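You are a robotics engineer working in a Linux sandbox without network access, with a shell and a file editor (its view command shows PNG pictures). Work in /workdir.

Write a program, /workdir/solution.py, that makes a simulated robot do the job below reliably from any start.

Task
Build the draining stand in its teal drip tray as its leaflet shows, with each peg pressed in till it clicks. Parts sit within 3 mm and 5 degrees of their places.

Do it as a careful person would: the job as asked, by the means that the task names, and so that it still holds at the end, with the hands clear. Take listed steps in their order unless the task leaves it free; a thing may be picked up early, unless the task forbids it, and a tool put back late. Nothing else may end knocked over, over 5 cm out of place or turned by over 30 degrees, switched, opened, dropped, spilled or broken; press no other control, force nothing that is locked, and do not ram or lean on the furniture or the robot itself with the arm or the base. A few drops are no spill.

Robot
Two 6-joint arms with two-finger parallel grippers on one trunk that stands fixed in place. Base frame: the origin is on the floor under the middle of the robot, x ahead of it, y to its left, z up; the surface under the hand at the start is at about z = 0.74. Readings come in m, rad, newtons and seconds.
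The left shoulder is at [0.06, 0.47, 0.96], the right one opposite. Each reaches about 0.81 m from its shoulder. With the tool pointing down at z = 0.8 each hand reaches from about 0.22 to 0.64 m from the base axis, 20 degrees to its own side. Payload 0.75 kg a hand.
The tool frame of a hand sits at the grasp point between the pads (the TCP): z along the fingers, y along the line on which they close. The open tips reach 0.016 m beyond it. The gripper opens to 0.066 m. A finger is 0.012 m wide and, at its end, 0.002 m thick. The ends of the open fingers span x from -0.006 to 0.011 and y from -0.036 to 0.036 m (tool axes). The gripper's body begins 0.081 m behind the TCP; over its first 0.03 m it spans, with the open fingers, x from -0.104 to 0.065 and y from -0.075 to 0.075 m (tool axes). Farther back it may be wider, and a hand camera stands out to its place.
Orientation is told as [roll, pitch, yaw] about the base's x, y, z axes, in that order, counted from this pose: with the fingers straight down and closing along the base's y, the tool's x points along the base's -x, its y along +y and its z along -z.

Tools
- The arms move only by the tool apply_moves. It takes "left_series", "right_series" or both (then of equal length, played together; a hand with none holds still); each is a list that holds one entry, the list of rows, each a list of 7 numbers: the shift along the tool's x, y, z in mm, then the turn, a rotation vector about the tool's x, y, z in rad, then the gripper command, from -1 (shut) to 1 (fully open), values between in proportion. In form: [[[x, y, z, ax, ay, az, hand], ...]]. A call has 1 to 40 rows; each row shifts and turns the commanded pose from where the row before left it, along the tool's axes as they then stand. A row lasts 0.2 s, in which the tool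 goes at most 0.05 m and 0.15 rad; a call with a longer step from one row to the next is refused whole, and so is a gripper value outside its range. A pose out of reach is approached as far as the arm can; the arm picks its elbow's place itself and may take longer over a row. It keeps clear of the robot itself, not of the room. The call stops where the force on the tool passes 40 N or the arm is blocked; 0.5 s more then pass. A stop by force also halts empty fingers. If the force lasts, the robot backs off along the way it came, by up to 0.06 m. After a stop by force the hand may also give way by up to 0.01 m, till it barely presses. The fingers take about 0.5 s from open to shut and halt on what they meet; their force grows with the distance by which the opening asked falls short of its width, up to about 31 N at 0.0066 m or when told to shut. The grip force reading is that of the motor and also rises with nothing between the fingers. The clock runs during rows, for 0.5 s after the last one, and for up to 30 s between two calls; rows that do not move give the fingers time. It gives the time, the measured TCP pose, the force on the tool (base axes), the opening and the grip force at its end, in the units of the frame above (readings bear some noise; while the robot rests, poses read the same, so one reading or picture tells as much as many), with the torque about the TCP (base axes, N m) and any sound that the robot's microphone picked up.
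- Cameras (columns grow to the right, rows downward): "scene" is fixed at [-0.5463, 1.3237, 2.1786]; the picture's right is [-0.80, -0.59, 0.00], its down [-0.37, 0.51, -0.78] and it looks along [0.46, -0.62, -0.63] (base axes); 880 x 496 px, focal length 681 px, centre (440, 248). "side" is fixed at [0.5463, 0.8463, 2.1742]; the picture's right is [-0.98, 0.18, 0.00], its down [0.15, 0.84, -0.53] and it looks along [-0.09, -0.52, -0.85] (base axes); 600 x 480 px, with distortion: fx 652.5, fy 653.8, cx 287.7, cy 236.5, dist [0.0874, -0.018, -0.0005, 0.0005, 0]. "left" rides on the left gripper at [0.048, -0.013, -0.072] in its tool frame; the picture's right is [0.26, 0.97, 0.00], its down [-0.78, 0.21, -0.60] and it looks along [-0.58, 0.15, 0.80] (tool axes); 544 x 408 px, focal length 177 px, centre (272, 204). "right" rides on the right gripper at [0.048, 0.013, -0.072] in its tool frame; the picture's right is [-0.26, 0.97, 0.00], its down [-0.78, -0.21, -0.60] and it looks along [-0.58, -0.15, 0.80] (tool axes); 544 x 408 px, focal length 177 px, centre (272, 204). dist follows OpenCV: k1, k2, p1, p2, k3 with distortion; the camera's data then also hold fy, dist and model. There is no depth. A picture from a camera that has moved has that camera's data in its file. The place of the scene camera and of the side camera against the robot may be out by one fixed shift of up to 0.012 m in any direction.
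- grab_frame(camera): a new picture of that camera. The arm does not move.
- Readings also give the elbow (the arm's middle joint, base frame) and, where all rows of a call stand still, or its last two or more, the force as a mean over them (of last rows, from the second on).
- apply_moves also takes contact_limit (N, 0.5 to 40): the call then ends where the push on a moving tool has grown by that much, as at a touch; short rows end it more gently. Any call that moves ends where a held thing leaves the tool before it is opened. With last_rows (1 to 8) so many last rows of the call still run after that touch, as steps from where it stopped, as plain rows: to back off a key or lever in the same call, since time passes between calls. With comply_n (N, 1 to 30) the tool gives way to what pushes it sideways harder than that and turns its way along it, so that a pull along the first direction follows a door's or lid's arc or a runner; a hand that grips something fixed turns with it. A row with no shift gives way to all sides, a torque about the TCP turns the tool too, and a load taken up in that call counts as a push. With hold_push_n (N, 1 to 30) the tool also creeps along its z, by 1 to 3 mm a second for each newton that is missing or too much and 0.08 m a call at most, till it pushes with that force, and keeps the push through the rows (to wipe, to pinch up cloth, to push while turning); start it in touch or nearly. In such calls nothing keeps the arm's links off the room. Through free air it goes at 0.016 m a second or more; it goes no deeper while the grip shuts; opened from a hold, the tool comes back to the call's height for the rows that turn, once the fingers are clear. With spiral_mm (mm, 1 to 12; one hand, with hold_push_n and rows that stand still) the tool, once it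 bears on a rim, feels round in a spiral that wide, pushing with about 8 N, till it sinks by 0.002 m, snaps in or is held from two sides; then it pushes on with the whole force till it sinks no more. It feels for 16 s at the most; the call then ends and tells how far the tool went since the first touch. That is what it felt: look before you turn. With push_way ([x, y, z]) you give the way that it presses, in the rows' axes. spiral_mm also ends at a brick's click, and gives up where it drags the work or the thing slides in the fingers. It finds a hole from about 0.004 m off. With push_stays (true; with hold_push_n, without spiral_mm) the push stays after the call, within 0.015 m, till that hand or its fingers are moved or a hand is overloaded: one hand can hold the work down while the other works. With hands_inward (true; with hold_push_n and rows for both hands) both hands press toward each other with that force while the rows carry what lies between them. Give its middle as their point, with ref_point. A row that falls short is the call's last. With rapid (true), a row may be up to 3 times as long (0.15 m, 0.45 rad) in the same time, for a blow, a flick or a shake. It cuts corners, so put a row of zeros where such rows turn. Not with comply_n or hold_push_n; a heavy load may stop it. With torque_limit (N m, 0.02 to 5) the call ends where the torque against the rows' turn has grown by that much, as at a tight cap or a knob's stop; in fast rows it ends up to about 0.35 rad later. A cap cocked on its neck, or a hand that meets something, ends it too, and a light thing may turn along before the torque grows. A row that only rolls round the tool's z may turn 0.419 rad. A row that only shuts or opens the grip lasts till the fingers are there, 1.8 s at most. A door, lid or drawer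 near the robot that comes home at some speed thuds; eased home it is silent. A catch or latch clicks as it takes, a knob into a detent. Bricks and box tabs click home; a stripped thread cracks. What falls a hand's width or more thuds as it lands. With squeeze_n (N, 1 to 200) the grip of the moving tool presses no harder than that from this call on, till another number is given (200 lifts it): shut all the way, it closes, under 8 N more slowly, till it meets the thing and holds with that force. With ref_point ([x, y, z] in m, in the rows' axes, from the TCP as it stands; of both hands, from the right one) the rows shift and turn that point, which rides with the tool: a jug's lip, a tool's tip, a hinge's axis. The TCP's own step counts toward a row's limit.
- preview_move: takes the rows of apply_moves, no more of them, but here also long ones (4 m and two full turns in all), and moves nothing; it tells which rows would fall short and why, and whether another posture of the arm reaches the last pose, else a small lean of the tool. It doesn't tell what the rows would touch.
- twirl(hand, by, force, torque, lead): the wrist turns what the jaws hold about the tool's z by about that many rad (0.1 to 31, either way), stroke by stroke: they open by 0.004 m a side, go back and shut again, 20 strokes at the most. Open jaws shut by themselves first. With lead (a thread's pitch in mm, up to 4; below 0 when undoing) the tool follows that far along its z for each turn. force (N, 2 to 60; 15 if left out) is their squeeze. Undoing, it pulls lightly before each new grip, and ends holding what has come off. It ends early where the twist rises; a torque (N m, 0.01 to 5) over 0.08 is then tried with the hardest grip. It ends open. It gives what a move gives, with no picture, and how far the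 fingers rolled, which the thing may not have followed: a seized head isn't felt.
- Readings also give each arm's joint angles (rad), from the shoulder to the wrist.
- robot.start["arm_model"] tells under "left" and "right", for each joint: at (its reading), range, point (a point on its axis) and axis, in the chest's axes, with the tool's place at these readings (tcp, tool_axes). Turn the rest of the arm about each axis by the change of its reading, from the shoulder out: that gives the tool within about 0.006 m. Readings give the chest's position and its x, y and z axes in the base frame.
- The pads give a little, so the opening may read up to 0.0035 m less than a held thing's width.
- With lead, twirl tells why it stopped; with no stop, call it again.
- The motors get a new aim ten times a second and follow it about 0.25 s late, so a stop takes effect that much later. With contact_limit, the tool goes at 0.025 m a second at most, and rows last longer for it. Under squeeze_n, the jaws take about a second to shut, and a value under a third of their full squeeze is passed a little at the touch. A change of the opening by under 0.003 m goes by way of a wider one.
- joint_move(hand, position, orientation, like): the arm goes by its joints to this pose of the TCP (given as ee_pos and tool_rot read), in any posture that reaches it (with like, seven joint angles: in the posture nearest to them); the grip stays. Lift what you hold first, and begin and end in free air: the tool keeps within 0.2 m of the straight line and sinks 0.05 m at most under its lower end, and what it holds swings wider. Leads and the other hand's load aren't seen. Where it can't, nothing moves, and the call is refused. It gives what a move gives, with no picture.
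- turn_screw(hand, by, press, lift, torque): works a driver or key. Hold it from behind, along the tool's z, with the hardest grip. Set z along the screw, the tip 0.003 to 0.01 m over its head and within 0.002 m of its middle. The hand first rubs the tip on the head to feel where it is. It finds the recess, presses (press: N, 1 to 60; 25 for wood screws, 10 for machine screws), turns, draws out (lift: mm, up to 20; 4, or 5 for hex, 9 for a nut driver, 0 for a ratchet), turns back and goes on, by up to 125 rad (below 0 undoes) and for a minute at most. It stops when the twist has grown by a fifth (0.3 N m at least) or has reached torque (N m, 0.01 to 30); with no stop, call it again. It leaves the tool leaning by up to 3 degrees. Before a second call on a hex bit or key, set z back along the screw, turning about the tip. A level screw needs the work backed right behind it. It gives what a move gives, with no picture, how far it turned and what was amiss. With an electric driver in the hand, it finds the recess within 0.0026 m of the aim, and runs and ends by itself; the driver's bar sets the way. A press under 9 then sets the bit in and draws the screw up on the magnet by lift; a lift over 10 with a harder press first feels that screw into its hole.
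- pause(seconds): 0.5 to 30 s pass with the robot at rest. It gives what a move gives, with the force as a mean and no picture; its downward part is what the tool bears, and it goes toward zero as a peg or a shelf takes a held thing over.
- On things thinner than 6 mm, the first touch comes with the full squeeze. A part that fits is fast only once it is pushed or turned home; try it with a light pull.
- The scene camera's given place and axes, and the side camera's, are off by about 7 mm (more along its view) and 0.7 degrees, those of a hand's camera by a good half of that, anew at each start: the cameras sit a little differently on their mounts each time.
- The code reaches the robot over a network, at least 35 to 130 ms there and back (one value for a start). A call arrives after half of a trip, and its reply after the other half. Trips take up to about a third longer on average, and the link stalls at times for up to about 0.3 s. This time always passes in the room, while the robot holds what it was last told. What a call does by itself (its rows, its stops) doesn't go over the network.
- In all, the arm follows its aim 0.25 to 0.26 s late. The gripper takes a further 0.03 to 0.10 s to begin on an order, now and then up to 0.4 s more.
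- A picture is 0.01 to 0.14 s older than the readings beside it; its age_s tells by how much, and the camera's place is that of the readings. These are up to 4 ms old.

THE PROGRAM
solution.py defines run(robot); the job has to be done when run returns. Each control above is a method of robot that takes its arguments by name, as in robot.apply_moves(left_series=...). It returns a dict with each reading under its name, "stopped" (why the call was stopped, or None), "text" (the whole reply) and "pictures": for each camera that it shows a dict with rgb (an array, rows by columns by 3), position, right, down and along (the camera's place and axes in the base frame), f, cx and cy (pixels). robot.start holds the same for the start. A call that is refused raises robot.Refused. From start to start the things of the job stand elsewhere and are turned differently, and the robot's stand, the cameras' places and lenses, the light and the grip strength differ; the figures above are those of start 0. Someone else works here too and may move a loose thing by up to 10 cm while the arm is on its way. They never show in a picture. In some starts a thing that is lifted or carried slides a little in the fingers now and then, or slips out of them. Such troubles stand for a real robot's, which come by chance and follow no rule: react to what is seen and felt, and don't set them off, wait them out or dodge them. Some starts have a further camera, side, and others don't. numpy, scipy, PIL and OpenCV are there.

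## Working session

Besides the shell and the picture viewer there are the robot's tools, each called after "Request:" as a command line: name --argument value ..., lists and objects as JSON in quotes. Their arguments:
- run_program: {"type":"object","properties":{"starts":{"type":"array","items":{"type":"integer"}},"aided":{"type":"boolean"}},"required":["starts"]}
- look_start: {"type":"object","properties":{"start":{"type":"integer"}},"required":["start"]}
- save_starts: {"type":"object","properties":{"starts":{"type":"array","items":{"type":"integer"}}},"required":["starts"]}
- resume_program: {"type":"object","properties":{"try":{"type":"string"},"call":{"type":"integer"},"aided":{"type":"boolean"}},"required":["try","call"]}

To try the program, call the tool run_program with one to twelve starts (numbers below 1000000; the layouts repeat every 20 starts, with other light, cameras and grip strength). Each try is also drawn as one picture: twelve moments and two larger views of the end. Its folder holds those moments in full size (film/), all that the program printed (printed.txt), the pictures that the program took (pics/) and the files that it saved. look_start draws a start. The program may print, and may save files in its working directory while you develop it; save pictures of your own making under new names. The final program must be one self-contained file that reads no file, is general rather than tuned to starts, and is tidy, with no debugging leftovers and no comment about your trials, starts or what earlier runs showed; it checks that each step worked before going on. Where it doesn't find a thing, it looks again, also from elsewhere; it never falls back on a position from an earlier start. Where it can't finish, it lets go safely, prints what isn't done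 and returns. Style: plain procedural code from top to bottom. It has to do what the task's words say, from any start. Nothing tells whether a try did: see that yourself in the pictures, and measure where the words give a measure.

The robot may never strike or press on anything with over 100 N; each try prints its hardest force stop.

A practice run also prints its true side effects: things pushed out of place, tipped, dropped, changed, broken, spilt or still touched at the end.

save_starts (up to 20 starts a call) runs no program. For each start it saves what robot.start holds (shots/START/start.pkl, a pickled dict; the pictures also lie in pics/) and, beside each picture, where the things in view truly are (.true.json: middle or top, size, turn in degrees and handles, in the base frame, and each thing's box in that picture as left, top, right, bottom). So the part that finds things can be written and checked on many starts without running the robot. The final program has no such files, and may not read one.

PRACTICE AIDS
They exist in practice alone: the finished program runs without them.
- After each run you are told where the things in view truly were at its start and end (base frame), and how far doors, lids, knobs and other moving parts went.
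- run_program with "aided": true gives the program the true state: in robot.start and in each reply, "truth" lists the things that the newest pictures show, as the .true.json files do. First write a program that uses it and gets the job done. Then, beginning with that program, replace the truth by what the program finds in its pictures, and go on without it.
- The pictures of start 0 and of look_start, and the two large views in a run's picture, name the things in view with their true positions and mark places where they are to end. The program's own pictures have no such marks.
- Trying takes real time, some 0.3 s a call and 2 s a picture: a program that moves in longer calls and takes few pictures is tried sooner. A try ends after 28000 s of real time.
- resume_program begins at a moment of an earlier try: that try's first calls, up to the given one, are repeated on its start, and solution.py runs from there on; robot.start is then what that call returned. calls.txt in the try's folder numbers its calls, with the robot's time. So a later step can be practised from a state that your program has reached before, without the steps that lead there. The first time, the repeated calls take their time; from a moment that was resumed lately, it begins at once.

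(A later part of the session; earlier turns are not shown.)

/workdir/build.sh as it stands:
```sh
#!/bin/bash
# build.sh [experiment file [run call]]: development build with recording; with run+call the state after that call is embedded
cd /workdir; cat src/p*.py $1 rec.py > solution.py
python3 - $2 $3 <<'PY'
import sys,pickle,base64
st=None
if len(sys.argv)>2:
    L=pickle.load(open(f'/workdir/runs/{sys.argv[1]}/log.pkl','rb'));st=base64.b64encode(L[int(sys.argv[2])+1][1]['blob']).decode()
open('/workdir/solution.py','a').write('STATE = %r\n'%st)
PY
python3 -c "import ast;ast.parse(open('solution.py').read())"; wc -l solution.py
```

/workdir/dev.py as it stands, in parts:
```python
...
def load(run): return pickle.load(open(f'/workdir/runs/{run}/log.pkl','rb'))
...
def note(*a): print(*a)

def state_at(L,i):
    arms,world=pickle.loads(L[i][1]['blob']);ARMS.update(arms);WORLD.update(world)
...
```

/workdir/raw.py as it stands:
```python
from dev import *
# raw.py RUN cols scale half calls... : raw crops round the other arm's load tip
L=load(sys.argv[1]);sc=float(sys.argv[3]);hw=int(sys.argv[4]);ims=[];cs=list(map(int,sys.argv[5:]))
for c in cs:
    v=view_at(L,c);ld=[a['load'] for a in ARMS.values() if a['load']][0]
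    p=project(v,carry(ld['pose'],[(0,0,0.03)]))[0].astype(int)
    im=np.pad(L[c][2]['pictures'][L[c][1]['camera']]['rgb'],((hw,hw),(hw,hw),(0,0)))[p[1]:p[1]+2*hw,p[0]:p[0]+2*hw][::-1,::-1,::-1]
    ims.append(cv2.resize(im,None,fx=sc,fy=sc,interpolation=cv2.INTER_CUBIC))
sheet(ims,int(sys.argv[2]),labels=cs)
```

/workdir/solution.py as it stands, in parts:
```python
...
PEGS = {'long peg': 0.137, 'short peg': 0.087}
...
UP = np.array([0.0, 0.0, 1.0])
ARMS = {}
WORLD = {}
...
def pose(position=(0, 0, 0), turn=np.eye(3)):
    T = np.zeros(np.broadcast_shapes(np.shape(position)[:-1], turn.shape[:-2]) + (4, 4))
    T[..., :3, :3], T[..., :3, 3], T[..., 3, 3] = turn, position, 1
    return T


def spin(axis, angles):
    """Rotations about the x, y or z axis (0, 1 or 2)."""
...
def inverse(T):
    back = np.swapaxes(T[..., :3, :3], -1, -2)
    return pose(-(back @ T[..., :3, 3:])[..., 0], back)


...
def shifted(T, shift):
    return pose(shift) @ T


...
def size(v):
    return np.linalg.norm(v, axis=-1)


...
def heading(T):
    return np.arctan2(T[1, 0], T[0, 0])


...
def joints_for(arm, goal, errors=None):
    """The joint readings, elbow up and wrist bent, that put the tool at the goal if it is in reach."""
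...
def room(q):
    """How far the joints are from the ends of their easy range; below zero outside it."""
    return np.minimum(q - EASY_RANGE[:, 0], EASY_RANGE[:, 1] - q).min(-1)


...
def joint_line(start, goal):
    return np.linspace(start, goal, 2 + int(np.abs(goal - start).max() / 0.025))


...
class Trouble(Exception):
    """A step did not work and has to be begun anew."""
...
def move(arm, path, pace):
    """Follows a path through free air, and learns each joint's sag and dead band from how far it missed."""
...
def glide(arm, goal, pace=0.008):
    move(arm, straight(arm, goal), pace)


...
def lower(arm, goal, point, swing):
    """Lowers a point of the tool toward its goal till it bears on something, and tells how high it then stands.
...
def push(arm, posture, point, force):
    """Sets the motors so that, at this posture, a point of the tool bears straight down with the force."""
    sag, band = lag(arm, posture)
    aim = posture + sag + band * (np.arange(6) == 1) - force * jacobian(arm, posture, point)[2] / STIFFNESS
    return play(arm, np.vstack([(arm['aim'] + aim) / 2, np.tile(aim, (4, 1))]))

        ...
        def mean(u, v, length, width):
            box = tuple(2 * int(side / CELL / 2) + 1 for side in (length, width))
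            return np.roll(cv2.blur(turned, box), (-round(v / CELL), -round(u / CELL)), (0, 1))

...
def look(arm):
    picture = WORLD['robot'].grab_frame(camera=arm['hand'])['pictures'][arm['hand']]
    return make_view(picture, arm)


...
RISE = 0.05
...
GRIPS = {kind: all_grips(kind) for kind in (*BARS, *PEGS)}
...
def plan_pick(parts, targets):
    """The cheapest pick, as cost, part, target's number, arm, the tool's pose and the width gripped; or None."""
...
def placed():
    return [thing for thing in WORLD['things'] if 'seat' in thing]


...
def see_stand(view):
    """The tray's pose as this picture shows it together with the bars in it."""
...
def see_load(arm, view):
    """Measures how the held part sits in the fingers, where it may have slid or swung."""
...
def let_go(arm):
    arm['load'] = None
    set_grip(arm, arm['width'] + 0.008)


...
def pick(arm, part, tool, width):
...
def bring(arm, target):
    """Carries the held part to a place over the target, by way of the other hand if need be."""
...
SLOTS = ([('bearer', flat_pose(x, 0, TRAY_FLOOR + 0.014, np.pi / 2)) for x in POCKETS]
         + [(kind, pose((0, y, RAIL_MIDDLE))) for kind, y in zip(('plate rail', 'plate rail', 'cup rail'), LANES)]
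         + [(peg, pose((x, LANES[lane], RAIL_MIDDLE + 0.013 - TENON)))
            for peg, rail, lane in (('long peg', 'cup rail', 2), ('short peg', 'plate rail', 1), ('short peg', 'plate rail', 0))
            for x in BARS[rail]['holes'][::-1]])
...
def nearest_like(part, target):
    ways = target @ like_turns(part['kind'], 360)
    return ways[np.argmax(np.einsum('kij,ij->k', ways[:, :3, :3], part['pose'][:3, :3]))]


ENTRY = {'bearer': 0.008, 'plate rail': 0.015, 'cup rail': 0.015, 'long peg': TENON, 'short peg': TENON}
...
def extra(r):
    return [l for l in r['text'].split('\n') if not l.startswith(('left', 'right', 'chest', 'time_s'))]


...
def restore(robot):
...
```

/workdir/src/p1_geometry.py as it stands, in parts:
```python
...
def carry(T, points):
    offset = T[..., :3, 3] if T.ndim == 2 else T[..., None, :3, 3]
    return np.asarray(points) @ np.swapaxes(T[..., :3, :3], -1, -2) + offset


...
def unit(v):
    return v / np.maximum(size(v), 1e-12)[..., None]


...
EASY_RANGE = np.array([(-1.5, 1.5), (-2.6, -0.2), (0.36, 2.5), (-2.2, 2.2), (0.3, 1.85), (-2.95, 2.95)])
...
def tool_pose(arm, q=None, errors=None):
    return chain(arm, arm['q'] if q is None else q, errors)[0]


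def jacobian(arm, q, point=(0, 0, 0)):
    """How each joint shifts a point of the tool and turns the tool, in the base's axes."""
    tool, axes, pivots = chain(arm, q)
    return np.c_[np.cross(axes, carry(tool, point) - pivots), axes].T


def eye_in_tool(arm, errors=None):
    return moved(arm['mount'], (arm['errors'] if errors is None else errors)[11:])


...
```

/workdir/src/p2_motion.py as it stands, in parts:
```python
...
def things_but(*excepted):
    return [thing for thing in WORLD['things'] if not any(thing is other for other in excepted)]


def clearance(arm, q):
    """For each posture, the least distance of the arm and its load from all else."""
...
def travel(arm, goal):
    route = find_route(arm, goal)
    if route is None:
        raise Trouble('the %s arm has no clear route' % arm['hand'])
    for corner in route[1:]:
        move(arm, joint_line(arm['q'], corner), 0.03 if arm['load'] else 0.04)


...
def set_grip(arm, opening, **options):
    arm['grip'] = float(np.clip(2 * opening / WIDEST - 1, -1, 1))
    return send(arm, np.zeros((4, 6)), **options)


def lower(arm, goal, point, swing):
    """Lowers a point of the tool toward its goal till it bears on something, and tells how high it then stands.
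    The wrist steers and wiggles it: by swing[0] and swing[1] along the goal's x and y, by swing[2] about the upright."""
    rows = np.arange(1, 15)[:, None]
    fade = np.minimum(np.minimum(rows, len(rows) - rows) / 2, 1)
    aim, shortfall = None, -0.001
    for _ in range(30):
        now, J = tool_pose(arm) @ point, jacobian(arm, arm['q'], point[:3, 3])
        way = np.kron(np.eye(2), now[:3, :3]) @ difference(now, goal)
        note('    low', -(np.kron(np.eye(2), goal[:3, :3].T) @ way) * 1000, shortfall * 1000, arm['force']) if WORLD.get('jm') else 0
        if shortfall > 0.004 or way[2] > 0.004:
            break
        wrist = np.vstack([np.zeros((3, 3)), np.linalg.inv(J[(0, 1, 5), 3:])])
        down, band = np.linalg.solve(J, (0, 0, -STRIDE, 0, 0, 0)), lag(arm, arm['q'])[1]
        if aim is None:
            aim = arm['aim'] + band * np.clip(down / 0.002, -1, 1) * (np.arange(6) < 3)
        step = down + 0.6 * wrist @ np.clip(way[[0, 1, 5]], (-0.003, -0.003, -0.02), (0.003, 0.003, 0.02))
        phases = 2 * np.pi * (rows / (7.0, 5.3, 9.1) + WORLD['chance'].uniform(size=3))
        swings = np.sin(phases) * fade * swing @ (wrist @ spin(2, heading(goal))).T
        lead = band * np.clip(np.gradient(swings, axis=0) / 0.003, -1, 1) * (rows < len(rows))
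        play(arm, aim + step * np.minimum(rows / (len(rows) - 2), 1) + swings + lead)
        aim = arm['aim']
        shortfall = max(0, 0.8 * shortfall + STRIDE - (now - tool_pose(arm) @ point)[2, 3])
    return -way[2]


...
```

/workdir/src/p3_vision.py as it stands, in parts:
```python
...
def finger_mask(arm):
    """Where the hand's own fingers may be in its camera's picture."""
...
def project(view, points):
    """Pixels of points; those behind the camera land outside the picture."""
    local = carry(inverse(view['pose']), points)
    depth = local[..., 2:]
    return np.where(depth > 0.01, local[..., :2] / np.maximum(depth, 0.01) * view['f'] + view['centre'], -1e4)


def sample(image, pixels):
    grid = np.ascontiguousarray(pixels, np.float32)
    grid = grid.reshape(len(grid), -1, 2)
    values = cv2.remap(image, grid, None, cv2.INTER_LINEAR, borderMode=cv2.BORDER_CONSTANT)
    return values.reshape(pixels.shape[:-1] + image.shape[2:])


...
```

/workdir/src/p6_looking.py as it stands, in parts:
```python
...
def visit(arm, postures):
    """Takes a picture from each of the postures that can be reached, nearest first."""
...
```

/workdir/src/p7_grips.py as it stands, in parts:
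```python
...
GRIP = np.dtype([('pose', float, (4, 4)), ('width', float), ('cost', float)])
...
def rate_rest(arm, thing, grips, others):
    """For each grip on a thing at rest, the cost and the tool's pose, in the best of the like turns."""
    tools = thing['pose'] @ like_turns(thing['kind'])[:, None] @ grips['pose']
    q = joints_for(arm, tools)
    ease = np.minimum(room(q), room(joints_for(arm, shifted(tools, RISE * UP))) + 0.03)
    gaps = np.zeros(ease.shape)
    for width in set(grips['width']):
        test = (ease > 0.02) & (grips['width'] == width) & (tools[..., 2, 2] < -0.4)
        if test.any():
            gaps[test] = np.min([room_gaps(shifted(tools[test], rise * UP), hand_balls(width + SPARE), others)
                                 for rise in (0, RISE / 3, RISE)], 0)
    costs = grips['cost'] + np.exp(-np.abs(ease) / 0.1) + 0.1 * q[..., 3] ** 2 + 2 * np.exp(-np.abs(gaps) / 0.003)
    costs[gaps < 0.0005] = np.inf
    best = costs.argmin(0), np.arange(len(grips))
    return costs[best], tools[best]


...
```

```bash
cd /workdir && python3 - <<'E'
from dev import *
for run,i in (('035_start0',27),('035_start0',61),('036_start0',32),('028_start0',61),('030_start0',32)):
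    L=load(run);state_at(L,i);a=ARMS['right'];print(run,np.degrees(heading(a['load']['pose']))-97,a['q'])
E
cat > e14.py <<'E'


def run(robot):
    restore(robot)
    WORLD['jm'] = 0
    np.set_printoptions(formatter={'float': lambda x: '%5.1f' % x})
    number = 5
    GRIPS['long peg'] = GRIPS['long peg'][GRIPS['long peg']['pose'][:, 2, 2] < -0.999]
    targets = {number: WORLD['tray']['pose'] @ SLOTS[number][1]}
    pegs = [t for t in WORLD['things'] if t['kind'] == 'long peg']
    cost, part, number, arm, tool, width = plan_pick(pegs[WHICH:WHICH + 1], targets)
    pick(arm, part, tool, width)
    arm = bring(arm, targets[number])
    seat = SLOTS[number][1]
    for yaw in YAWS:
        target = pose((WORLD['tray']['pose'] @ seat)[:3, 3], spin(2, np.radians(yaw + 97)))
        q = joints_for(arm, shifted(target, 0.04 * UP) @ inverse(arm['hold']))
        if room(q) < -0.05: note('skip', yaw); continue
        move(arm, joint_line(arm['q'], q), 0.03)
        for rise in (0.006, None):
            view = look(arm)
            see_load(arm, view)
            target = nearest_like(part, see_stand(view) @ seat)
            if rise:
                glide(arm, shifted(target, (rise + ENTRY[part['kind']]) * UP) @ inverse(arm['hold']))
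        for n in range(4):
            height = lower(arm, shifted(target, -0.006 * UP), arm['hold'], (0.002, 0.002, 0)) - 0.006
            t = [t for t in robot.grab_frame(camera='right')['truth'] if t['name'] == 'long peg' and t['centre'][1] > -0.2][0]
            print('YAW', yaw, 'height %.1f' % (height * 1000), t['centre'], t['yaw'], t['tilt'], arm['force'])
            if t['centre'][2] < 0.847: break
            glide(arm, shifted(target, (height + 0.007) * UP) @ inverse(arm['hold']))
        glide(arm, shifted(target, 0.04 * UP) @ inverse(arm['hold']))
def note2(*a): pass
WHICH = 0
YAWS = (6, 40, 94, 140, 174, -45, -86)
E
./build.sh e14.py 028_start0 28; echo "note = note2" >> solution.py
```

```text
035_start0 11.983264626831001 [ 0.7  -0.49  0.6   0.01  1.43 -2.83]
035_start0 11.883815889623264 [ 0.7  -0.51  0.62  0.01  1.43 -2.83]
036_start0 -183.21178033231394 [ 0.7  -0.48  0.6   0.01  1.43 -2.57]
028_start0 -138.1334902796977 [ 0.7  -0.63  0.85 -0.    1.18  0.05]
030_start0 41.64357437322727 [ 0.82 -0.58  0.89  0.11  1.12  2.5 ]
1581 solution.py
```

Request:
resume_program --try "028_start0" --call 229 --aided true

```text
start 0: the program ran to its end; ended at 586 s after 50 calls; force stops 0; side effects: drain peg8 is still touched; picture: runs/037_start0/film.png
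truly, at the start (base frame, m): drip tray middle [0.436, -0.051, 0.747], turned -86.0 degrees; cross bearer middle [0.56, 0.228, 0.762], turned -18.0 degrees; cross bearer middle [0.534, 0.152, 0.762], turned 177.0 degrees; plate rail middle [0.46, 0.355, 0.761], turned 0.0 degrees; plate rail middle [0.516, 0.453, 0.753], turned 7.0 degrees; cup rail middle [0.46, 0.305, 0.761], turned 0.0 degrees; short peg middle [0.358, -0.33, 0.793], turned -97.0 degrees; short peg middle [0.352, -0.375, 0.793], turned -97.0 degrees; short peg middle [0.405, -0.335, 0.793], turned -97.0 degrees; short peg middle [0.4, -0.381, 0.793], turned -97.0 degrees; short peg middle [0.453, -0.341, 0.793], turned -97.0 degrees; short peg middle [0.448, -0.386, 0.793], turned -97.0 degrees; short peg middle [0.501, -0.346, 0.793], turned -97.0 degrees; short peg middle [0.495, -0.392, 0.793], turned -97.0 degrees; long peg middle [0.548, -0.352, 0.818], turned -97.0 degrees; long peg middle [0.543, -0.398, 0.818], turned -97.0 degrees
truly, at the end (base frame, m): drip tray middle [0.436, -0.052, 0.747], turned -86.0 degrees; cross bearer middle [0.429, 0.053, 0.759], turned 4.0 degrees; cross bearer middle [0.444, -0.157, 0.759], turned 4.0 degrees; plate rail middle [0.375, -0.057, 0.77], turned 94.0 degrees; plate rail middle [0.436, -0.052, 0.77], turned 94.0 degrees; cup rail middle [0.498, -0.047, 0.77], turned 94.0 degrees; short peg middle [0.358, -0.33, 0.793], turned -97.0 degrees; short peg middle [0.352, -0.375, 0.793], turned -97.0 degrees; short peg middle [0.405, -0.335, 0.793], turned -97.0 degrees; short peg middle [0.4, -0.381, 0.793], turned -97.0 degrees; short peg middle [0.453, -0.341, 0.793], turned -97.0 degrees; short peg middle [0.448, -0.386, 0.793], turned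 -97.0 degrees; short peg middle [0.501, -0.346, 0.793], turned -97.0 degrees; short peg middle [0.495, -0.392, 0.793], turned -97.0 degrees; long peg middle [0.503, -0.097, 0.845], turned 172.0 degrees; long peg middle [0.543, -0.398, 0.818], turned -97.0 degrees
YAW 140 height 8.3 [0.503, -0.096, 0.851] 140.0 2 [  3.6   3.5   0.7]
YAW 140 height 13.5 [0.502, -0.097, 0.857] 140.0 1 [  1.5   0.8   1.3]
YAW 140 height 19.3 [0.502, -0.097, 0.863] 140.0 1 [  6.1   4.2   0.6]
YAW 140 height 28.8 [0.503, -0.096, 0.871] 139.0 1 [  5.0   3.9   0.1]
YAW 174 height 1.7 [0.503, -0.097, 0.845] 172.0 1 [ 10.6   8.8   5.6]
Traceback (most recent call last):
  File "solution.py", line 1575, in run
    try: _run(Rec(robot))
         ~~~~^^^^^^^^^^^^
  File "solution.py", line 1535, in run
    glide(arm, shifted(target, 0.04 * UP) @ inverse(arm['hold']))
    ~~~~~^^^^^^^^^^^^^^^^^^^^^^^^^^^^^^^^^^^^^^^^^^^^^^^^^^^^^^^^
  File "solution.py", line 434, in glide
    move(arm, straight(arm, goal), pace)
              ~~~~~~~~^^^^^^^^^^^
  File "solution.py", line 429, in straight
    raise Trouble('the way is beyond the %s arm' % arm['hand'])
<run_path>.Trouble: the way is beyond the right arm

cpu 4 calls 52 pictures 13
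```

```bash
cd /workdir && cat > t20.py <<'E'
from dev import *
# joint torques during lower() calls
run=sys.argv[1];L=load(run);a0,a1=int(sys.argv[2]),int(sys.argv[3])
for i in range(a0,a1):
    n,k,r=L[i]
    if n!='apply_moves': continue
    h='left' if 'left_series' in k else 'right'
    state_at(L,i+1);a=ARMS[h]
    J=jacobian(a,a['q']);w=np.r_[r[h+'_force'],r[h+'_ft_torque']];tau=J.T@w
    print(i,len(k[h+'_series'][0]),'z %.1f'%(tool_pose(a)[2,3]*1000),'F',np.array(r[h+'_force']),'t2/lever %.1f t3/lever %.1f'%(tau[1]/J[2,1],tau[2]/J[2,2]),'q3 %.2f'%a['q'][2], 'mean' if h+'_mean force' in r else '')
E
python3 t20.py 035_start0 15 63; python3 t20.py 030_start0 15 37
```

```text
15 10 z 893.5 F [10.   7.2  1.5] t2/lever 2.9 t3/lever 10.0 q3 0.54 
17 14 z 891.6 F [2.1 1.2 0.8] t2/lever 0.9 t3/lever 2.2 q3 0.55 
18 14 z 889.2 F [-0.4  0.5  1.5] t2/lever 1.4 t3/lever 1.3 q3 0.55 
19 14 z 884.7 F [-3.5 -2.5 -0.2] t2/lever -0.6 t3/lever -3.1 q3 0.56 
20 14 z 882.9 F [4.7 4.1 2.5] t2/lever 3.2 t3/lever 6.8 q3 0.57 
21 14 z 881.9 F [-5.4 -4.1 -0.3] t2/lever -1.1 t3/lever -5.1 q3 0.57 
22 14 z 878.0 F [-6.4 -5.4 -0.3] t2/lever -1.4 t3/lever -6.4 q3 0.58 
23 14 z 876.6 F [-1.2  0.2  1.8] t2/lever 1.5 t3/lever 0.8 q3 0.59 
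24 14 z 874.0 F [1.2 1.2 1.3] t2/lever 1.5 t3/lever 2.5 q3 0.59 
25 14 z 871.7 F [ 0.3 -0.9  0.7] t2/lever 1.0 t3/lever 1.0 q3 0.60 
26 14 z 868.8 F [8.7 7.3 5.7] t2/lever 7.2 t3/lever 14.0 q3 0.60 
27 14 z 868.3 F [4.3 3.3 4.9] t2/lever 5.7 t3/lever 8.9 q3 0.61 
28 7 z 881.0 F [-0.2  0.6 -2.3] t2/lever -2.0 t3/lever -1.6 q3 0.59 
29 14 z 877.1 F [-0.7 -0.3 -0.4] t2/lever -0.6 t3/lever -1.1 q3 0.59 
30 14 z 873.0 F [-2.2 -2.3 -1.4] t2/lever -1.8 t3/lever -3.8 q3 0.61 
31 14 z 870.7 F [-7.4 -7.3 -0.4] t2/lever -1.8 t3/lever -8.1 q3 0.62 
32 14 z 868.8 F [7.4 7.6 4.3] t2/lever 5.8 t3/lever 12.2 q3 0.62 
33 14 z 868.2 F [1.7 1.3 2.5] t2/lever 3.1 t3/lever 4.6 q3 0.62 
34 14 z 867.9 F [10.2  7.   6.5] t2/lever 8.4 t3/lever 15.9 q3 0.63 
35 7 z 878.6 F [ 6.3  7.2 -2. ] t2/lever -0.7 t3/lever 5.1 q3 0.60 
36 14 z 872.9 F [ 6.4  5.9 -0.1] t2/lever 1.2 t3/lever 6.6 q3 0.62 
37 14 z 873.2 F [-1.6  0.   0.3] t2/lever 0.3 t3/lever -0.4 q3 0.61 
38 14 z 871.6 F [3.1 3.3 1.2] t2/lever 1.9 t3/lever 4.6 q3 0.62 
39 7 z 881.5 F [ 2.7  3.4 -3.7] t2/lever -2.8 t3/lever 0.0 q3 0.59 
40 14 z 879.6 F [ 0.9  2.1 -1.2] t2/lever -0.7 t3/lever 0.8 q3 0.59 
41 14 z 878.8 F [ 4.7  4.3 -0.1] t2/lever 0.8 t3/lever 4.6 q3 0.60 
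42 14 z 877.2 F [5.2 6.4 0.8] t2/lever 1.9 t3/lever 6.8 q3 0.60 
43 14 z 874.4 F [1.3 1.2 0.5] t2/lever 0.7 t3/lever 1.7 q3 0.61 
44 14 z 872.2 F [-2.8 -2.9 -1.4] t2/lever -1.8 t3/lever -4.1 q3 0.62 
45 14 z 869.9 F [-3.2 -2.4  0. ] t2/lever -0.5 t3/lever -2.8 q3 0.62 
46 14 z 869.1 F [-10.9  -7.2  -1.2] t2/lever -3.0 t3/lever -10.9 q3 0.63 
47 7 z 882.3 F [12.8 11.4 -0.5] t2/lever 1.8 t3/lever 12.0 q3 0.58 
48 14 z 879.9 F [ 2.4  4.2 -2. ] t2/lever -1.0 t3/lever 2.1 q3 0.59 
49 14 z 879.3 F [-4.6 -2.9 -2.8] t2/lever -3.2 t3/lever -6.2 q3 0.59 
50 14 z 877.0 F [6.6 6.  0.2] t2/lever 1.5 t3/lever 6.9 q3 0.60 
51 14 z 875.3 F [-3.3 -2.3 -0.8] t2/lever -1.3 t3/lever -3.6 q3 0.61 
52 14 z 872.6 F [-2.6 -2.6 -0.1] t2/lever -0.5 t3/lever -2.7 q3 0.62 
53 14 z 870.0 F [-8.4 -6.5 -1.9] t2/lever -3.3 t3/lever -9.8 q3 0.62 
54 14 z 869.6 F [6.7 5.5 4.7] t2/lever 5.7 t3/lever 10.8 q3 0.62 
55 7 z 885.1 F [ 1.   2.5 -2.9] t2/lever -2.3 t3/lever -0.6 q3 0.57 
56 14 z 883.4 F [-4.4 -3.1 -2.2] t2/lever -2.6 t3/lever -5.6 q3 0.58 
57 14 z 882.1 F [-0.1  1.4 -1.3] t2/lever -0.9 t3/lever -0.2 q3 0.59 
58 14 z 878.7 F [ 2.3  2.6 -0.2] t2/lever 0.1 t3/lever 2.1 q3 0.60 
59 14 z 876.6 F [9.2 8.6 2.7] t2/lever 4.3 t3/lever 11.9 q3 0.60 
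60 14 z 875.7 F [4.4 3.3 0.9] t2/lever 1.8 t3/lever 5.2 q3 0.62 
61 14 z 875.6 F [-1.8 -0.3 -0.1] t2/lever -0.4 t3/lever -1.5 q3 0.62 
62 7 z 893.1 F [-3.1 -1.6 -5.1] t2/lever -5.2 t3/lever -6.9 q3 0.56 
15 10 z 868.9 F [ 2.7  3.4 -0.3] t2/lever 0.3 t3/lever 3.0 q3 0.83 
17 14 z 861.4 F [1.1 1.1 0.6] t2/lever 1.0 t3/lever 2.2 q3 0.84 
18 14 z 858.9 F [-8.6 -8.1  0.2] t2/lever -1.9 t3/lever -9.9 q3 0.84 
19 14 z 856.8 F [-2.3 -1.8  0.4] t2/lever -0.1 t3/lever -2.0 q3 0.85 
20 14 z 853.1 F [-1.8 -2.   0.1] t2/lever -0.6 t3/lever -2.5 q3 0.86 
21 14 z 853.1 F [-3.3 -3.9  0.3] t2/lever -0.7 t3/lever -4.2 q3 0.86 
22 14 z 851.8 F [1.  1.  1.7] t2/lever 2.0 t3/lever 3.1 q3 0.86 
23 7 z 865.7 F [3.1 3.4 0.8] t2/lever 1.5 t3/lever 4.5 q3 0.85 
24 14 z 856.3 F [0.3 0.7 1.4] t2/lever 1.7 t3/lever 2.3 q3 0.86 
25 14 z 854.0 F [-0.8 -0.7  0. ] t2/lever -0.1 t3/lever -0.7 q3 0.87 
26 14 z 852.9 F [2.8 3.6 2.3] t2/lever 3.0 t3/lever 6.0 q3 0.87 
27 14 z 850.8 F [-0.2 -0.2  1.4] t2/lever 1.2 t3/lever 1.0 q3 0.88 
28 14 z 848.0 F [-3.5 -2.8  0.5] t2/lever -0.2 t3/lever -3.2 q3 0.88 
29 14 z 845.6 F [0.6 0.6 0.7] t2/lever 0.7 t3/lever 1.1 q3 0.88 
30 14 z 843.0 F [0.3 0.8 3.2] t2/lever 3.2 t3/lever 3.5 q3 0.88 
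31 14 z 840.0 F [-4.7 -3.7  1.4] t2/lever 0.1 t3/lever -4.1 q3 0.89 
32 14 z 839.9 F [1.8 3.5 4.3] t2/lever 4.8 t3/lever 7.2 q3 0.89 
33 5 z 839.9 F [-1.   0.8  2.4] t2/lever 2.7 t3/lever 2.9 q3 0.89 mean
34 5 z 839.9 F [1.  1.4 5.4] t2/lever 6.1 t3/lever 7.5 q3 0.89 mean
35 5 z 839.8 F [3.2 3.9 8.1] t2/lever 9.3 t3/lever 13.0 q3 0.89 mean
36 5 z 839.6 F [ 5.4  6.1 12.3] t2/lever 14.0 t3/lever 19.7 q3 0.89 mean
```

```bash
cd /workdir && python3 - <<'E'
s=open('src/p2_motion.py').read()
s=s.replace("        if shortfall > 0.004 or way[2] > 0.004:\n","        if shortfall > 0.004 and bearing(arm) > 2 or shortfall > 0.008 or way[2] > 0.004:\n")
s=s.replace("def lower(arm, goal, point, swing):",'''def bearing(arm):
    """The upward force on the tool, without the share that comes with the elbow's friction."""
    return arm['force'][2] - 0.15 * arm['force'][:2] @ (np.cos(arm['q'][0]), np.sin(arm['q'][0]))


def lower(arm, goal, point, swing):''')
open('src/p2_motion.py','w').write(s)
s=open('src/p7_grips.py').read()
s=s.replace("    costs[gaps < 0.0005] = np.inf\n","    costs += np.exp((0.6 - q[..., 2]) / 0.25)\n    costs[gaps < 0.0005] = np.inf\n")
open('src/p7_grips.py','w').write(s)
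E
cat > e14.py <<'E'


def run(robot):
    restore(robot)
    WORLD['jm'] = 0
    np.set_printoptions(formatter={'float': lambda x: '%5.1f' % x})
    part = min(WORLD['things'], key=lambda t: size(t['pose'][:2, 3] - WHICH))
    kind = part['kind']
    GRIPS[kind] = GRIPS[kind][np.abs(GRIPS[kind]['pose'][:, 2, 2] + np.cos(np.radians(20))) < 0.001]
    cost, part, number, arm, tool, width = plan_pick([part], {6: WORLD['tray']['pose'] @ SLOTS[6][1]})
    pick(arm, part, tool, width)
    for number in NUMBERS:
        seat = SLOTS[number][1]
        grip = np.array([(inverse(arm['hold']), arm['width'], 0)], GRIP)
        costs, tools = rate_rest(arm, dict(part, pose=WORLD['tray']['pose'] @ seat), grip, things_but(part))
        if not np.isfinite(costs[0]): print('skip', number); continue
        travel(arm, joints_for(arm, shifted(tools[0], 0.04 * UP)))
        for rise in (0.006, None):
            view = look(arm)
            see_load(arm, view)
            target = nearest_like(part, see_stand(view) @ seat)
            if rise:
                glide(arm, shifted(target, (rise + ENTRY[part['kind']]) * UP) @ inverse(arm['hold']))
        home = 0.7705 + PEGS[kind] / 2
        for n in range(4):
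            height = lower(arm, shifted(target, -0.006 * UP), arm['hold'], (0.002, 0.002, 0)) - 0.006
            t = [t for t in robot.grab_frame(camera='right')['truth'] if t['name'] == kind and t['centre'][1] > -0.2][0]
            print('SLOT', number, 'height %.1f true %.1f' % (height * 1000, (t['centre'][2] - home) * 1000), t['centre'], t['yaw'], t['tilt'], '%.1f q3 %.2f' % (bearing(arm), arm['q'][2]))
            if t['centre'][2] < home + 0.008: break
            glide(arm, shifted(target, (height + 0.007) * UP) @ inverse(arm['hold']))
        glide(arm, shifted(target, 0.04 * UP) @ inverse(arm['hold']))
def note2(*a): pass
WHICH = (0.358, -0.33)
NUMBERS = (7, 8, 9, 10, 14, 13, 12, 11, 5, 6)
E
./build.sh e14.py 028_start0 28; echo "note = note2" >> solution.py
```

```text
1586 solution.py
```

Request:
resume_program --try "028_start0" --call 229 --aided true

```text
start 0: the program ran to its end; ended at 1003 s after 198 calls; force stops 0; side effects: drain peg0 is still touched; picture: runs/038_start0/film.png
truly, at the start (base frame, m): drip tray middle [0.436, -0.051, 0.747], turned -86.0 degrees; cross bearer middle [0.56, 0.228, 0.762], turned -18.0 degrees; cross bearer middle [0.534, 0.152, 0.762], turned 177.0 degrees; plate rail middle [0.46, 0.355, 0.761], turned 0.0 degrees; plate rail middle [0.516, 0.453, 0.753], turned 7.0 degrees; cup rail middle [0.46, 0.305, 0.761], turned 0.0 degrees; short peg middle [0.358, -0.33, 0.793], turned -97.0 degrees; short peg middle [0.352, -0.375, 0.793], turned -97.0 degrees; short peg middle [0.405, -0.335, 0.793], turned -97.0 degrees; short peg middle [0.4, -0.381, 0.793], turned -97.0 degrees; short peg middle [0.453, -0.341, 0.793], turned -97.0 degrees; short peg middle [0.448, -0.386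, 0.793], turned -97.0 degrees; short peg middle [0.501, -0.346, 0.793], turned -97.0 degrees; short peg middle [0.495, -0.392, 0.793], turned -97.0 degrees; long peg middle [0.548, -0.352, 0.818], turned -97.0 degrees; long peg middle [0.543, -0.398, 0.818], turned -97.0 degrees
truly, at the end (base frame, m): drip tray middle [0.438, -0.054, 0.747], turned -85.0 degrees; cross bearer middle [0.429, 0.05, 0.759], turned 5.0 degrees; cross bearer middle [0.448, -0.159, 0.759], turned 5.0 degrees; plate rail middle [0.377, -0.061, 0.77], turned 95.0 degrees; plate rail middle [0.436, -0.017, 0.773], turned 96.0 degrees; cup rail middle [0.5, -0.049, 0.77], turned 95.0 degrees; short peg middle [0.503, -0.099, 0.865], turned 30.0 degrees; short peg middle [0.352, -0.375, 0.793], turned -97.0 degrees; short peg middle [0.405, -0.335, 0.793], turned -97.0 degrees; short peg middle [0.4, -0.381, 0.793], turned -97.0 degrees; short peg middle [0.453, -0.341, 0.793], turned -97.0 degrees; short peg middle [0.448, -0.386, 0.793], turned -97.0 degrees; short peg middle [0.501, -0.346, 0.793], turned -97.0 degrees; short peg middle [0.495, -0.392, 0.793], turned -97.0 degrees; long peg middle [0.548, -0.352, 0.818], turned -97.0 degrees; long peg middle [0.543, -0.398, 0.818], turned -97.0 degrees
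SLOT 7 height -0.2 true 9.0 [0.44, -0.118, 0.823] -15.0 1 5.9 q3 1.46
SLOT 7 height -3.5 true 6.0 [0.441, -0.117, 0.82] -14.0 1 6.5 q3 1.46
SLOT 8 height -6.8 true 3.0 [0.437, -0.076, 0.817] -14.0 2 3.4 q3 1.32
SLOT 9 height 4.0 true 15.0 [0.434, -0.032, 0.829] -14.0 2 4.3 q3 1.13
SLOT 9 height 4.1 true 15.0 [0.437, -0.034, 0.829] -14.0 1 4.3 q3 1.07
SLOT 9 height 4.0 true 15.0 [0.436, -0.033, 0.829] -14.0 1 4.3 q3 1.07
SLOT 9 height 3.5 true 15.0 [0.437, -0.032, 0.829] -14.0 1 5.4 q3 1.08
SLOT 10 height 11.3 true 18.0 [0.43, 0.012, 0.832] 46.0 0 5.4 q3 0.87
SLOT 10 height 11.3 true 18.0 [0.432, 0.012, 0.832] 46.0 1 2.6 q3 0.87
SLOT 10 height 11.2 true 18.0 [0.432, 0.013, 0.832] 45.0 2 4.5 q3 0.87
SLOT 10 height 11.3 true 18.0 [0.431, 0.012, 0.832] 45.0 1 4.3 q3 0.88
SLOT 14 height -4.1 true 0.0 [0.369, 0.008, 0.814] 45.0 0 4.6 q3 1.15
SLOT 13 height -4.7 true 0.0 [0.373, -0.036, 0.814] 45.0 1 6.0 q3 1.33
SLOT 12 height -6.8 true 0.0 [0.376, -0.081, 0.814] -14.0 0 5.8 q3 1.48
SLOT 11 height -2.0 true 6.0 [0.379, -0.125, 0.82] -29.0 1 5.1 q3 1.59
SLOT 5 height 5.8 true 12.0 [0.507, -0.097, 0.826] 29.0 1 3.4 q3 1.00
SLOT 5 height -6.4 true 0.0 [0.506, -0.098, 0.814] 30.0 0 4.1 q3 1.02
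skip 6
cpu 13 calls 200 pictures 39
```

```bash
cd /workdir
cat > e14.py <<'E'


def probe(where, numbers):
    robot = WORLD['robot']
    part = min(WORLD['things'], key=lambda t: size(t['pose'][:2, 3] - where))
    kind = part['kind']
    numbers = [n for n in numbers if n not in [p['slot'] for p in placed()]]
    GRIPS[kind] = GRIPS[kind][np.abs(GRIPS[kind]['pose'][:, 2, 2] + np.cos(np.radians(20))) < 0.001]
    cost, part, number, arm, tool, width = plan_pick([part], {numbers[0]: WORLD['tray']['pose'] @ SLOTS[numbers[0]][1]})
    pick(arm, part, tool, width)
    for number in numbers:
        seat = SLOTS[number][1]
        grip = np.array([(inverse(arm['hold']), arm['width'], 0)], GRIP)
        costs, tools = rate_rest(arm, dict(part, pose=WORLD['tray']['pose'] @ seat), grip, things_but(part))
        if not np.isfinite(costs[0]): print('skip', number); continue
        travel(arm, joints_for(arm, shifted(tools[0], 0.04 * UP)))
        for rise in (0.006, None):
            view = look(arm)
            see_load(arm, view)
            target = nearest_like(part, see_stand(view) @ seat)
            if rise:
                glide(arm, shifted(target, (rise + ENTRY[part['kind']]) * UP) @ inverse(arm['hold']))
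        home = 0.7705 + PEGS[kind] / 2
        def true():
            t = min([t for t in robot.grab_frame(camera=arm['hand'])['truth'] if t['name'] == kind], key=lambda t: size(t['centre'][:2] - target[:2, 3]))
            return t['centre'][2] - home
        for n in range(4):
            height = lower(arm, shifted(target, -0.008 * UP), arm['hold'], (0.002, 0.002, 0)) - 0.008
            h = true()
            print(where, 'SLOT', number, 'height %.1f true %.1f' % (height * 1000, h * 1000), '%.1f q3 %.2f' % (bearing(arm), arm['q'][2]))
            if h < 0.0105: break
            glide(arm, shifted(target, (height + 0.007) * UP) @ inverse(arm['hold']))
        if 0.002 < h < 0.0105:
            base, snap = arm['q'].copy(), False
            for F in (8, 11, 14, 17, 20, 23, 26):
                r = push(arm, base, arm['hold'][:3, 3], F)
                print('   %d: %.1f %.1f' % (F, bearing(arm), (part['pose'] - target)[2, 3] * 1000), extra(r), end='')
                if 'snap' in r['text'] or bearing(arm) > 15: break
            snap = 'snap' in r['text']
            push(arm, arm['q'], arm['hold'][:3, 3], 0)
            h = true()
            print(' -> %.1f' % (h * 1000))
            if snap or h > 0.002:
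                let_go(arm)
                part.update(seat=inverse(WORLD['tray']['pose']) @ target, slot=number, pose=target, sunk=True)
                glide(arm, shifted(tool_pose(arm), RISE * UP))
                return
        glide(arm, shifted(target, 0.04 * UP) @ inverse(arm['hold']))
    raise Trouble('nowhere')


def run(robot):
    restore(robot)
    WORLD['jm'] = 0
    probe((0.543, -0.398), (6, 5))
    probe((0.352, -0.375), (8, 7, 9, 10))
    probe((0.405, -0.335), (9, 7, 8, 10, 11, 12, 13, 14))
    probe((0.453, -0.341), (11, 12, 13, 14))
    probe((0.495, -0.392), (14, 13, 12, 11))
def note2(*a): pass
E
./build.sh e14.py 028_start0 28; echo "note = note2" >> solution.py; python3 - <<'E'
import json,glob,numpy as np
for s in range(20):
    best=max((json.load(open(f))['things'] for f in glob.glob(f'/workdir/shots/{s}/pics/*.true.json')),key=len)
    P=[t for t in best if 'peg' in t['name']]
    y=np.radians(P[0]['yaw']);R=np.array([[np.cos(y),np.sin(y)],[-np.sin(y),np.cos(y)]])
    c=np.array([t['centre'][:2] for t in P]);c=(c-c.mean(0))@R.T
    print(s,len(P),' '.join('%s%d,%d'%(t['name'][0],a*1000,b*1000) for t,(a,b) in zip(P,c)))
E
```

```text
1612 solution.py
0 10 s-22,-95 s23,-96 s-22,-48 s23,-47 s-22,0 s22,0 s-23,48 s22,47 l-23,95 l22,96
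1 10 s-23,-95 s22,-96 s-23,-48 s23,-48 s-22,0 s23,0 s-22,47 s22,48 l-22,95 l23,96
2 10 s-22,-96 s23,-95 s-22,-48 s23,-47 s-22,0 s22,0 s-23,47 s22,48 l-23,95 l22,96
3 10 s-22,-96 s23,-95 s-22,-48 s23,-47 s-23,0 s23,0 s-23,47 s22,48 l-23,95 l22,96
4 10 s-22,-96 s23,-95 s-23,-47 s23,-48 s-22,0 s22,0 s-23,48 s22,48 l-23,95 l22,95
5 10 s-22,-96 s23,-95 s-22,-48 s23,-47 s-23,0 s22,0 s-23,47 s22,48 l-23,95 l21,96
6 10 s-23,-95 s22,-95 s-23,-47 s22,-47 s-22,0 s23,0 s-22,48 s23,48 l-22,96 l23,96
7 10 s-23,-96 s23,-96 s-23,-47 s23,-47 s-23,0 s23,0 s-23,47 s23,47 l-23,96 l23,95
8 10 s-22,-96 s23,-96 s-23,-48 s23,-47 s-23,0 s23,0 s-23,47 s23,48 l-23,96 l22,96
9 10 s-23,-96 s23,-96 s-22,-47 s22,-48 s-23,0 s22,0 s-22,48 s23,48 l-22,96 l23,95
10 10 s-22,-96 s24,-96 s-22,-47 s23,-48 s-22,0 s23,0 s-23,47 s22,48 l-23,95 l21,96
11 10 s-23,-96 s23,-96 s-23,-48 s22,-48 s-23,0 s23,0 s-22,48 s22,47 l-22,96 l23,96
12 10 s-23,-95 s22,-95 s-23,-47 s22,-47 s-23,0 s23,0 s-22,47 s23,47 l-22,95 l23,95
13 10 s-22,-96 s23,-96 s-22,-48 s22,-47 s-23,0 s22,0 s-23,48 s22,48 l-23,95 l22,95
14 10 s-22,-96 s23,-95 s-22,-48 s23,-47 s-22,0 s23,0 s-23,47 s22,48 l-23,95 l22,96
15 10 s-23,-95 s23,-95 s-23,-47 s23,-47 s-23,0 s23,0 s-23,48 s23,48 l-23,96 l23,96
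16 10 s-23,-95 s22,-96 s-23,-47 s22,-48 s-22,0 s23,0 s-22,48 s23,47 l-22,95 l23,95
17 10 s-21,-96 s23,-95 s-22,-48 s23,-47 s-23,0 s22,0 s-23,48 s22,47 l-23,96 l22,95
18 10 s-22,-95 s23,-95 s-23,-48 s23,-47 s-22,0 s23,0 s-23,47 s22,47 l-23,96 l22,96
19 10 s-22,-96 s23,-95 s-22,-47 s23,-47 s-23,0 s22,0 s-22,48 s23,47 l-23,96 l22,95
```

Request:
resume_program --try "028_start0" --call 229 --aided true

```text
start 0: the program ran to its end; ended at 619 s after 70 calls; force stops 0; side effects: none; picture: runs/039_start0/film.png
truly, at the start (base frame, m): drip tray middle [0.436, -0.051, 0.747], turned -86.0 degrees; cross bearer middle [0.56, 0.228, 0.762], turned -18.0 degrees; cross bearer middle [0.534, 0.152, 0.762], turned 177.0 degrees; plate rail middle [0.46, 0.355, 0.761], turned 0.0 degrees; plate rail middle [0.516, 0.453, 0.753], turned 7.0 degrees; cup rail middle [0.46, 0.305, 0.761], turned 0.0 degrees; short peg middle [0.358, -0.33, 0.793], turned -97.0 degrees; short peg middle [0.352, -0.375, 0.793], turned -97.0 degrees; short peg middle [0.405, -0.335, 0.793], turned -97.0 degrees; short peg middle [0.4, -0.381, 0.793], turned -97.0 degrees; short peg middle [0.453, -0.341, 0.793], turned -97.0 degrees; short peg middle [0.448, -0.386, 0.793], turned -97.0 degrees; short peg middle [0.501, -0.346, 0.793], turned -97.0 degrees; short peg middle [0.495, -0.392, 0.793], turned -97.0 degrees; long peg middle [0.548, -0.352, 0.818], turned -97.0 degrees; long peg middle [0.543, -0.398, 0.818], turned -97.0 degrees
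truly, at the end (base frame, m): drip tray middle [0.436, -0.052, 0.747], turned -86.0 degrees; cross bearer middle [0.429, 0.053, 0.759], turned 4.0 degrees; cross bearer middle [0.444, -0.157, 0.759], turned 4.0 degrees; plate rail middle [0.375, -0.057, 0.77], turned 94.0 degrees; plate rail middle [0.437, -0.052, 0.77], turned 94.0 degrees; cup rail middle [0.498, -0.048, 0.77], turned 94.0 degrees; short peg middle [0.358, -0.33, 0.793], turned -97.0 degrees; short peg middle [0.435, -0.076, 0.819], turned 39.0 degrees; short peg middle [0.405, -0.335, 0.793], turned -97.0 degrees; short peg middle [0.4, -0.381, 0.793], turned -97.0 degrees; short peg middle [0.453, -0.341, 0.793], turned -97.0 degrees; short peg middle [0.448, -0.386, 0.793], turned -97.0 degrees; short peg middle [0.501, -0.346, 0.793], turned -97.0 degrees; short peg middle [0.495, -0.392, 0.793], turned -97.0 degrees; long peg middle [0.548, -0.352, 0.818], turned -97.0 degrees; long peg middle [0.493, 0.0, 0.84], turned -81.0 degrees
(0.543, -0.398) SLOT 6 height 12.0 true 12.0 5.1 q3 0.61
(0.543, -0.398) SLOT 6 height 4.7 true 5.0 5.4 q3 0.65
   8: 7.5 3.5 []   11: 10.6 2.9 []   14: 11.8 -0.6 ['heard: snap'] -> 1.0
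(0.352, -0.375) SLOT 8 height 7.4 true 9.0 3.8 q3 1.30
   8: 6.8 4.1 []   11: 8.5 2.9 []   14: 13.0 1.3 []   17: 15.4 0.8 [] -> 4.0
Traceback (most recent call last):
  File "solution.py", line 1606, in run
    try: _run(Rec(robot))
         ~~~~^^^^^^^^^^^^
  File "solution.py", line 1566, in run
    probe((0.405, -0.335), (9, 7, 8, 10, 11, 12, 13, 14))
    ~~~~~^^^^^^^^^^^^^^^^^^^^^^^^^^^^^^^^^^^^^^^^^^^^^^^^
  File "solution.py", line 1519, in probe
    pick(arm, part, tool, width)
    ~~~~^^^^^^^^^^^^^^^^^^^^^^^^
  File "solution.py", line 1373, in pick
    close_in(arm, part, grip, UP, (0.026, 0))
    ~~~~~~~~^^^^^^^^^^^^^^^^^^^^^^^^^^^^^^^^^
  File "solution.py", line 1362, in close_in
    see_part(part, look(arm))
    ~~~~~~~~^^^^^^^^^^^^^^^^^
  File "solution.py", line 1312, in see_part
    raise Trouble('the %s is not where it was' % part['kind'])
<run_path>.Trouble: the short peg is not where it was

cpu 5 calls 72 pictures 18
```

```bash
cd /workdir
python3 - <<'E'
import pickle
L=pickle.load(open('runs/038_start0/log.pkl','rb'));print([i for i,l in enumerate(L) if l[0]=='grab_frame'])
E
python3 raw.py 038_start0 4 5 45 $(python3 -c "
import pickle
L=pickle.load(open('runs/038_start0/log.pkl','rb'));print(*[i for i,l in enumerate(L) if l[0]=='grab_frame'][3:11])")
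```

```text
[4, 6, 8, 11, 14, 16, 24, 32, 35, 37, 49, 52, 54, 61, 67, 73, 80, 85, 87, 91, 96, 102, 108, 112, 114, 125, 128, 130, 141, 145, 147, 159, 162, 164, 174, 178, 180, 186, 197]
```

View /workdir/v/a.png

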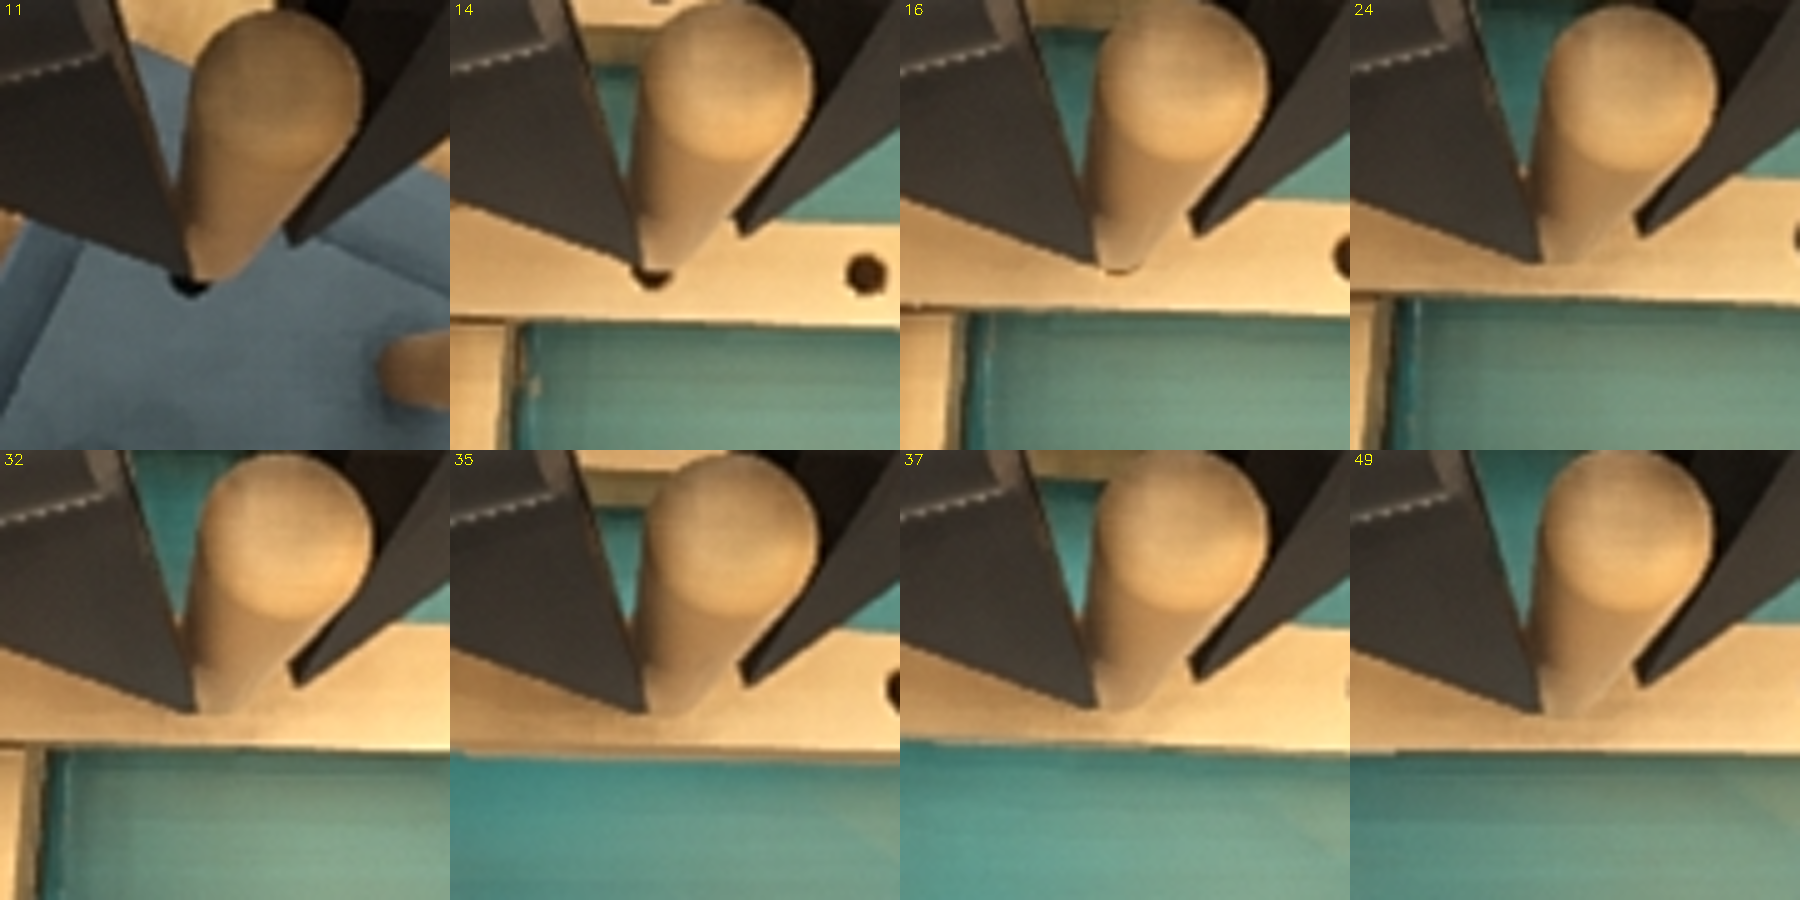

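```bash
cd /workdir && cat > e15.py <<'E'


def run(robot):
    restore(robot)
    WORLD['jm'] = 0
    part = min(WORLD['things'], key=lambda t: size(t['pose'][:2, 3] - (0.358, -0.33)))
    kind = part['kind']
    GRIPS[kind] = GRIPS[kind][np.abs(GRIPS[kind]['pose'][:, 2, 2] + np.cos(np.radians(45))) < 0.001]
    cost, part, number, arm, tool, width = plan_pick([part], {9: WORLD['tray']['pose'] @ SLOTS[9][1]})
    pick(arm, part, tool, width)
    costs, tools = rate_rest(arm, dict(part, pose=pose((0.36, -0.03, 0.93))), np.array([(inverse(arm['hold']), arm['width'], 0)], GRIP), things_but(part))
    travel(arm, joints_for(arm, tools[0]))
    look(arm)
    left = ARMS['left']; chance = WORLD['chance']
    set_grip(left, 0.066)
    for z in (0.008, 0.008, 0.083):
        pt = carry(part['pose'], [(0, 0, z + d) for d in (-0.012, 0, 0.012)])
        q = chance.uniform(EASY_RANGE[:, 0] + 0.05, EASY_RANGE[:, 1] - 0.05, (500000, 6))
        q[:, 0] = np.arctan2(*(pt[1] - left['shoulder'])[1::-1]) + chance.uniform(-0.4, 0.4, len(q))
        eyes = tool_pose(left, q) @ eye_in_tool(left)
        near = size(eyes[:, :3, 3] - pt[1]) < 0.15
        q, eyes = q[near], eyes[near]
        px = project(dict(left['lens'], pose=eyes), pt)
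        ok = (sample((~finger_mask(left)).astype(np.float32), px) > 0.99).all(1)
        rays = eyes[:, :3, 3] - pt[1]
        worth = ok * (np.abs(unit(rays)[:, 2]) < 0.15) * size(px[:, 0] - px[:, 2])
        best = np.argsort(-worth)[:300]
        best = best[clearance(left, q[best]) > 0.022]
        note(size(rays[best[0]]), worth[best[0]])
        list(visit(left, q[best[:1]]))
E
./build.sh e15.py 028_start0 28
```

```text
1582 solution.py
```

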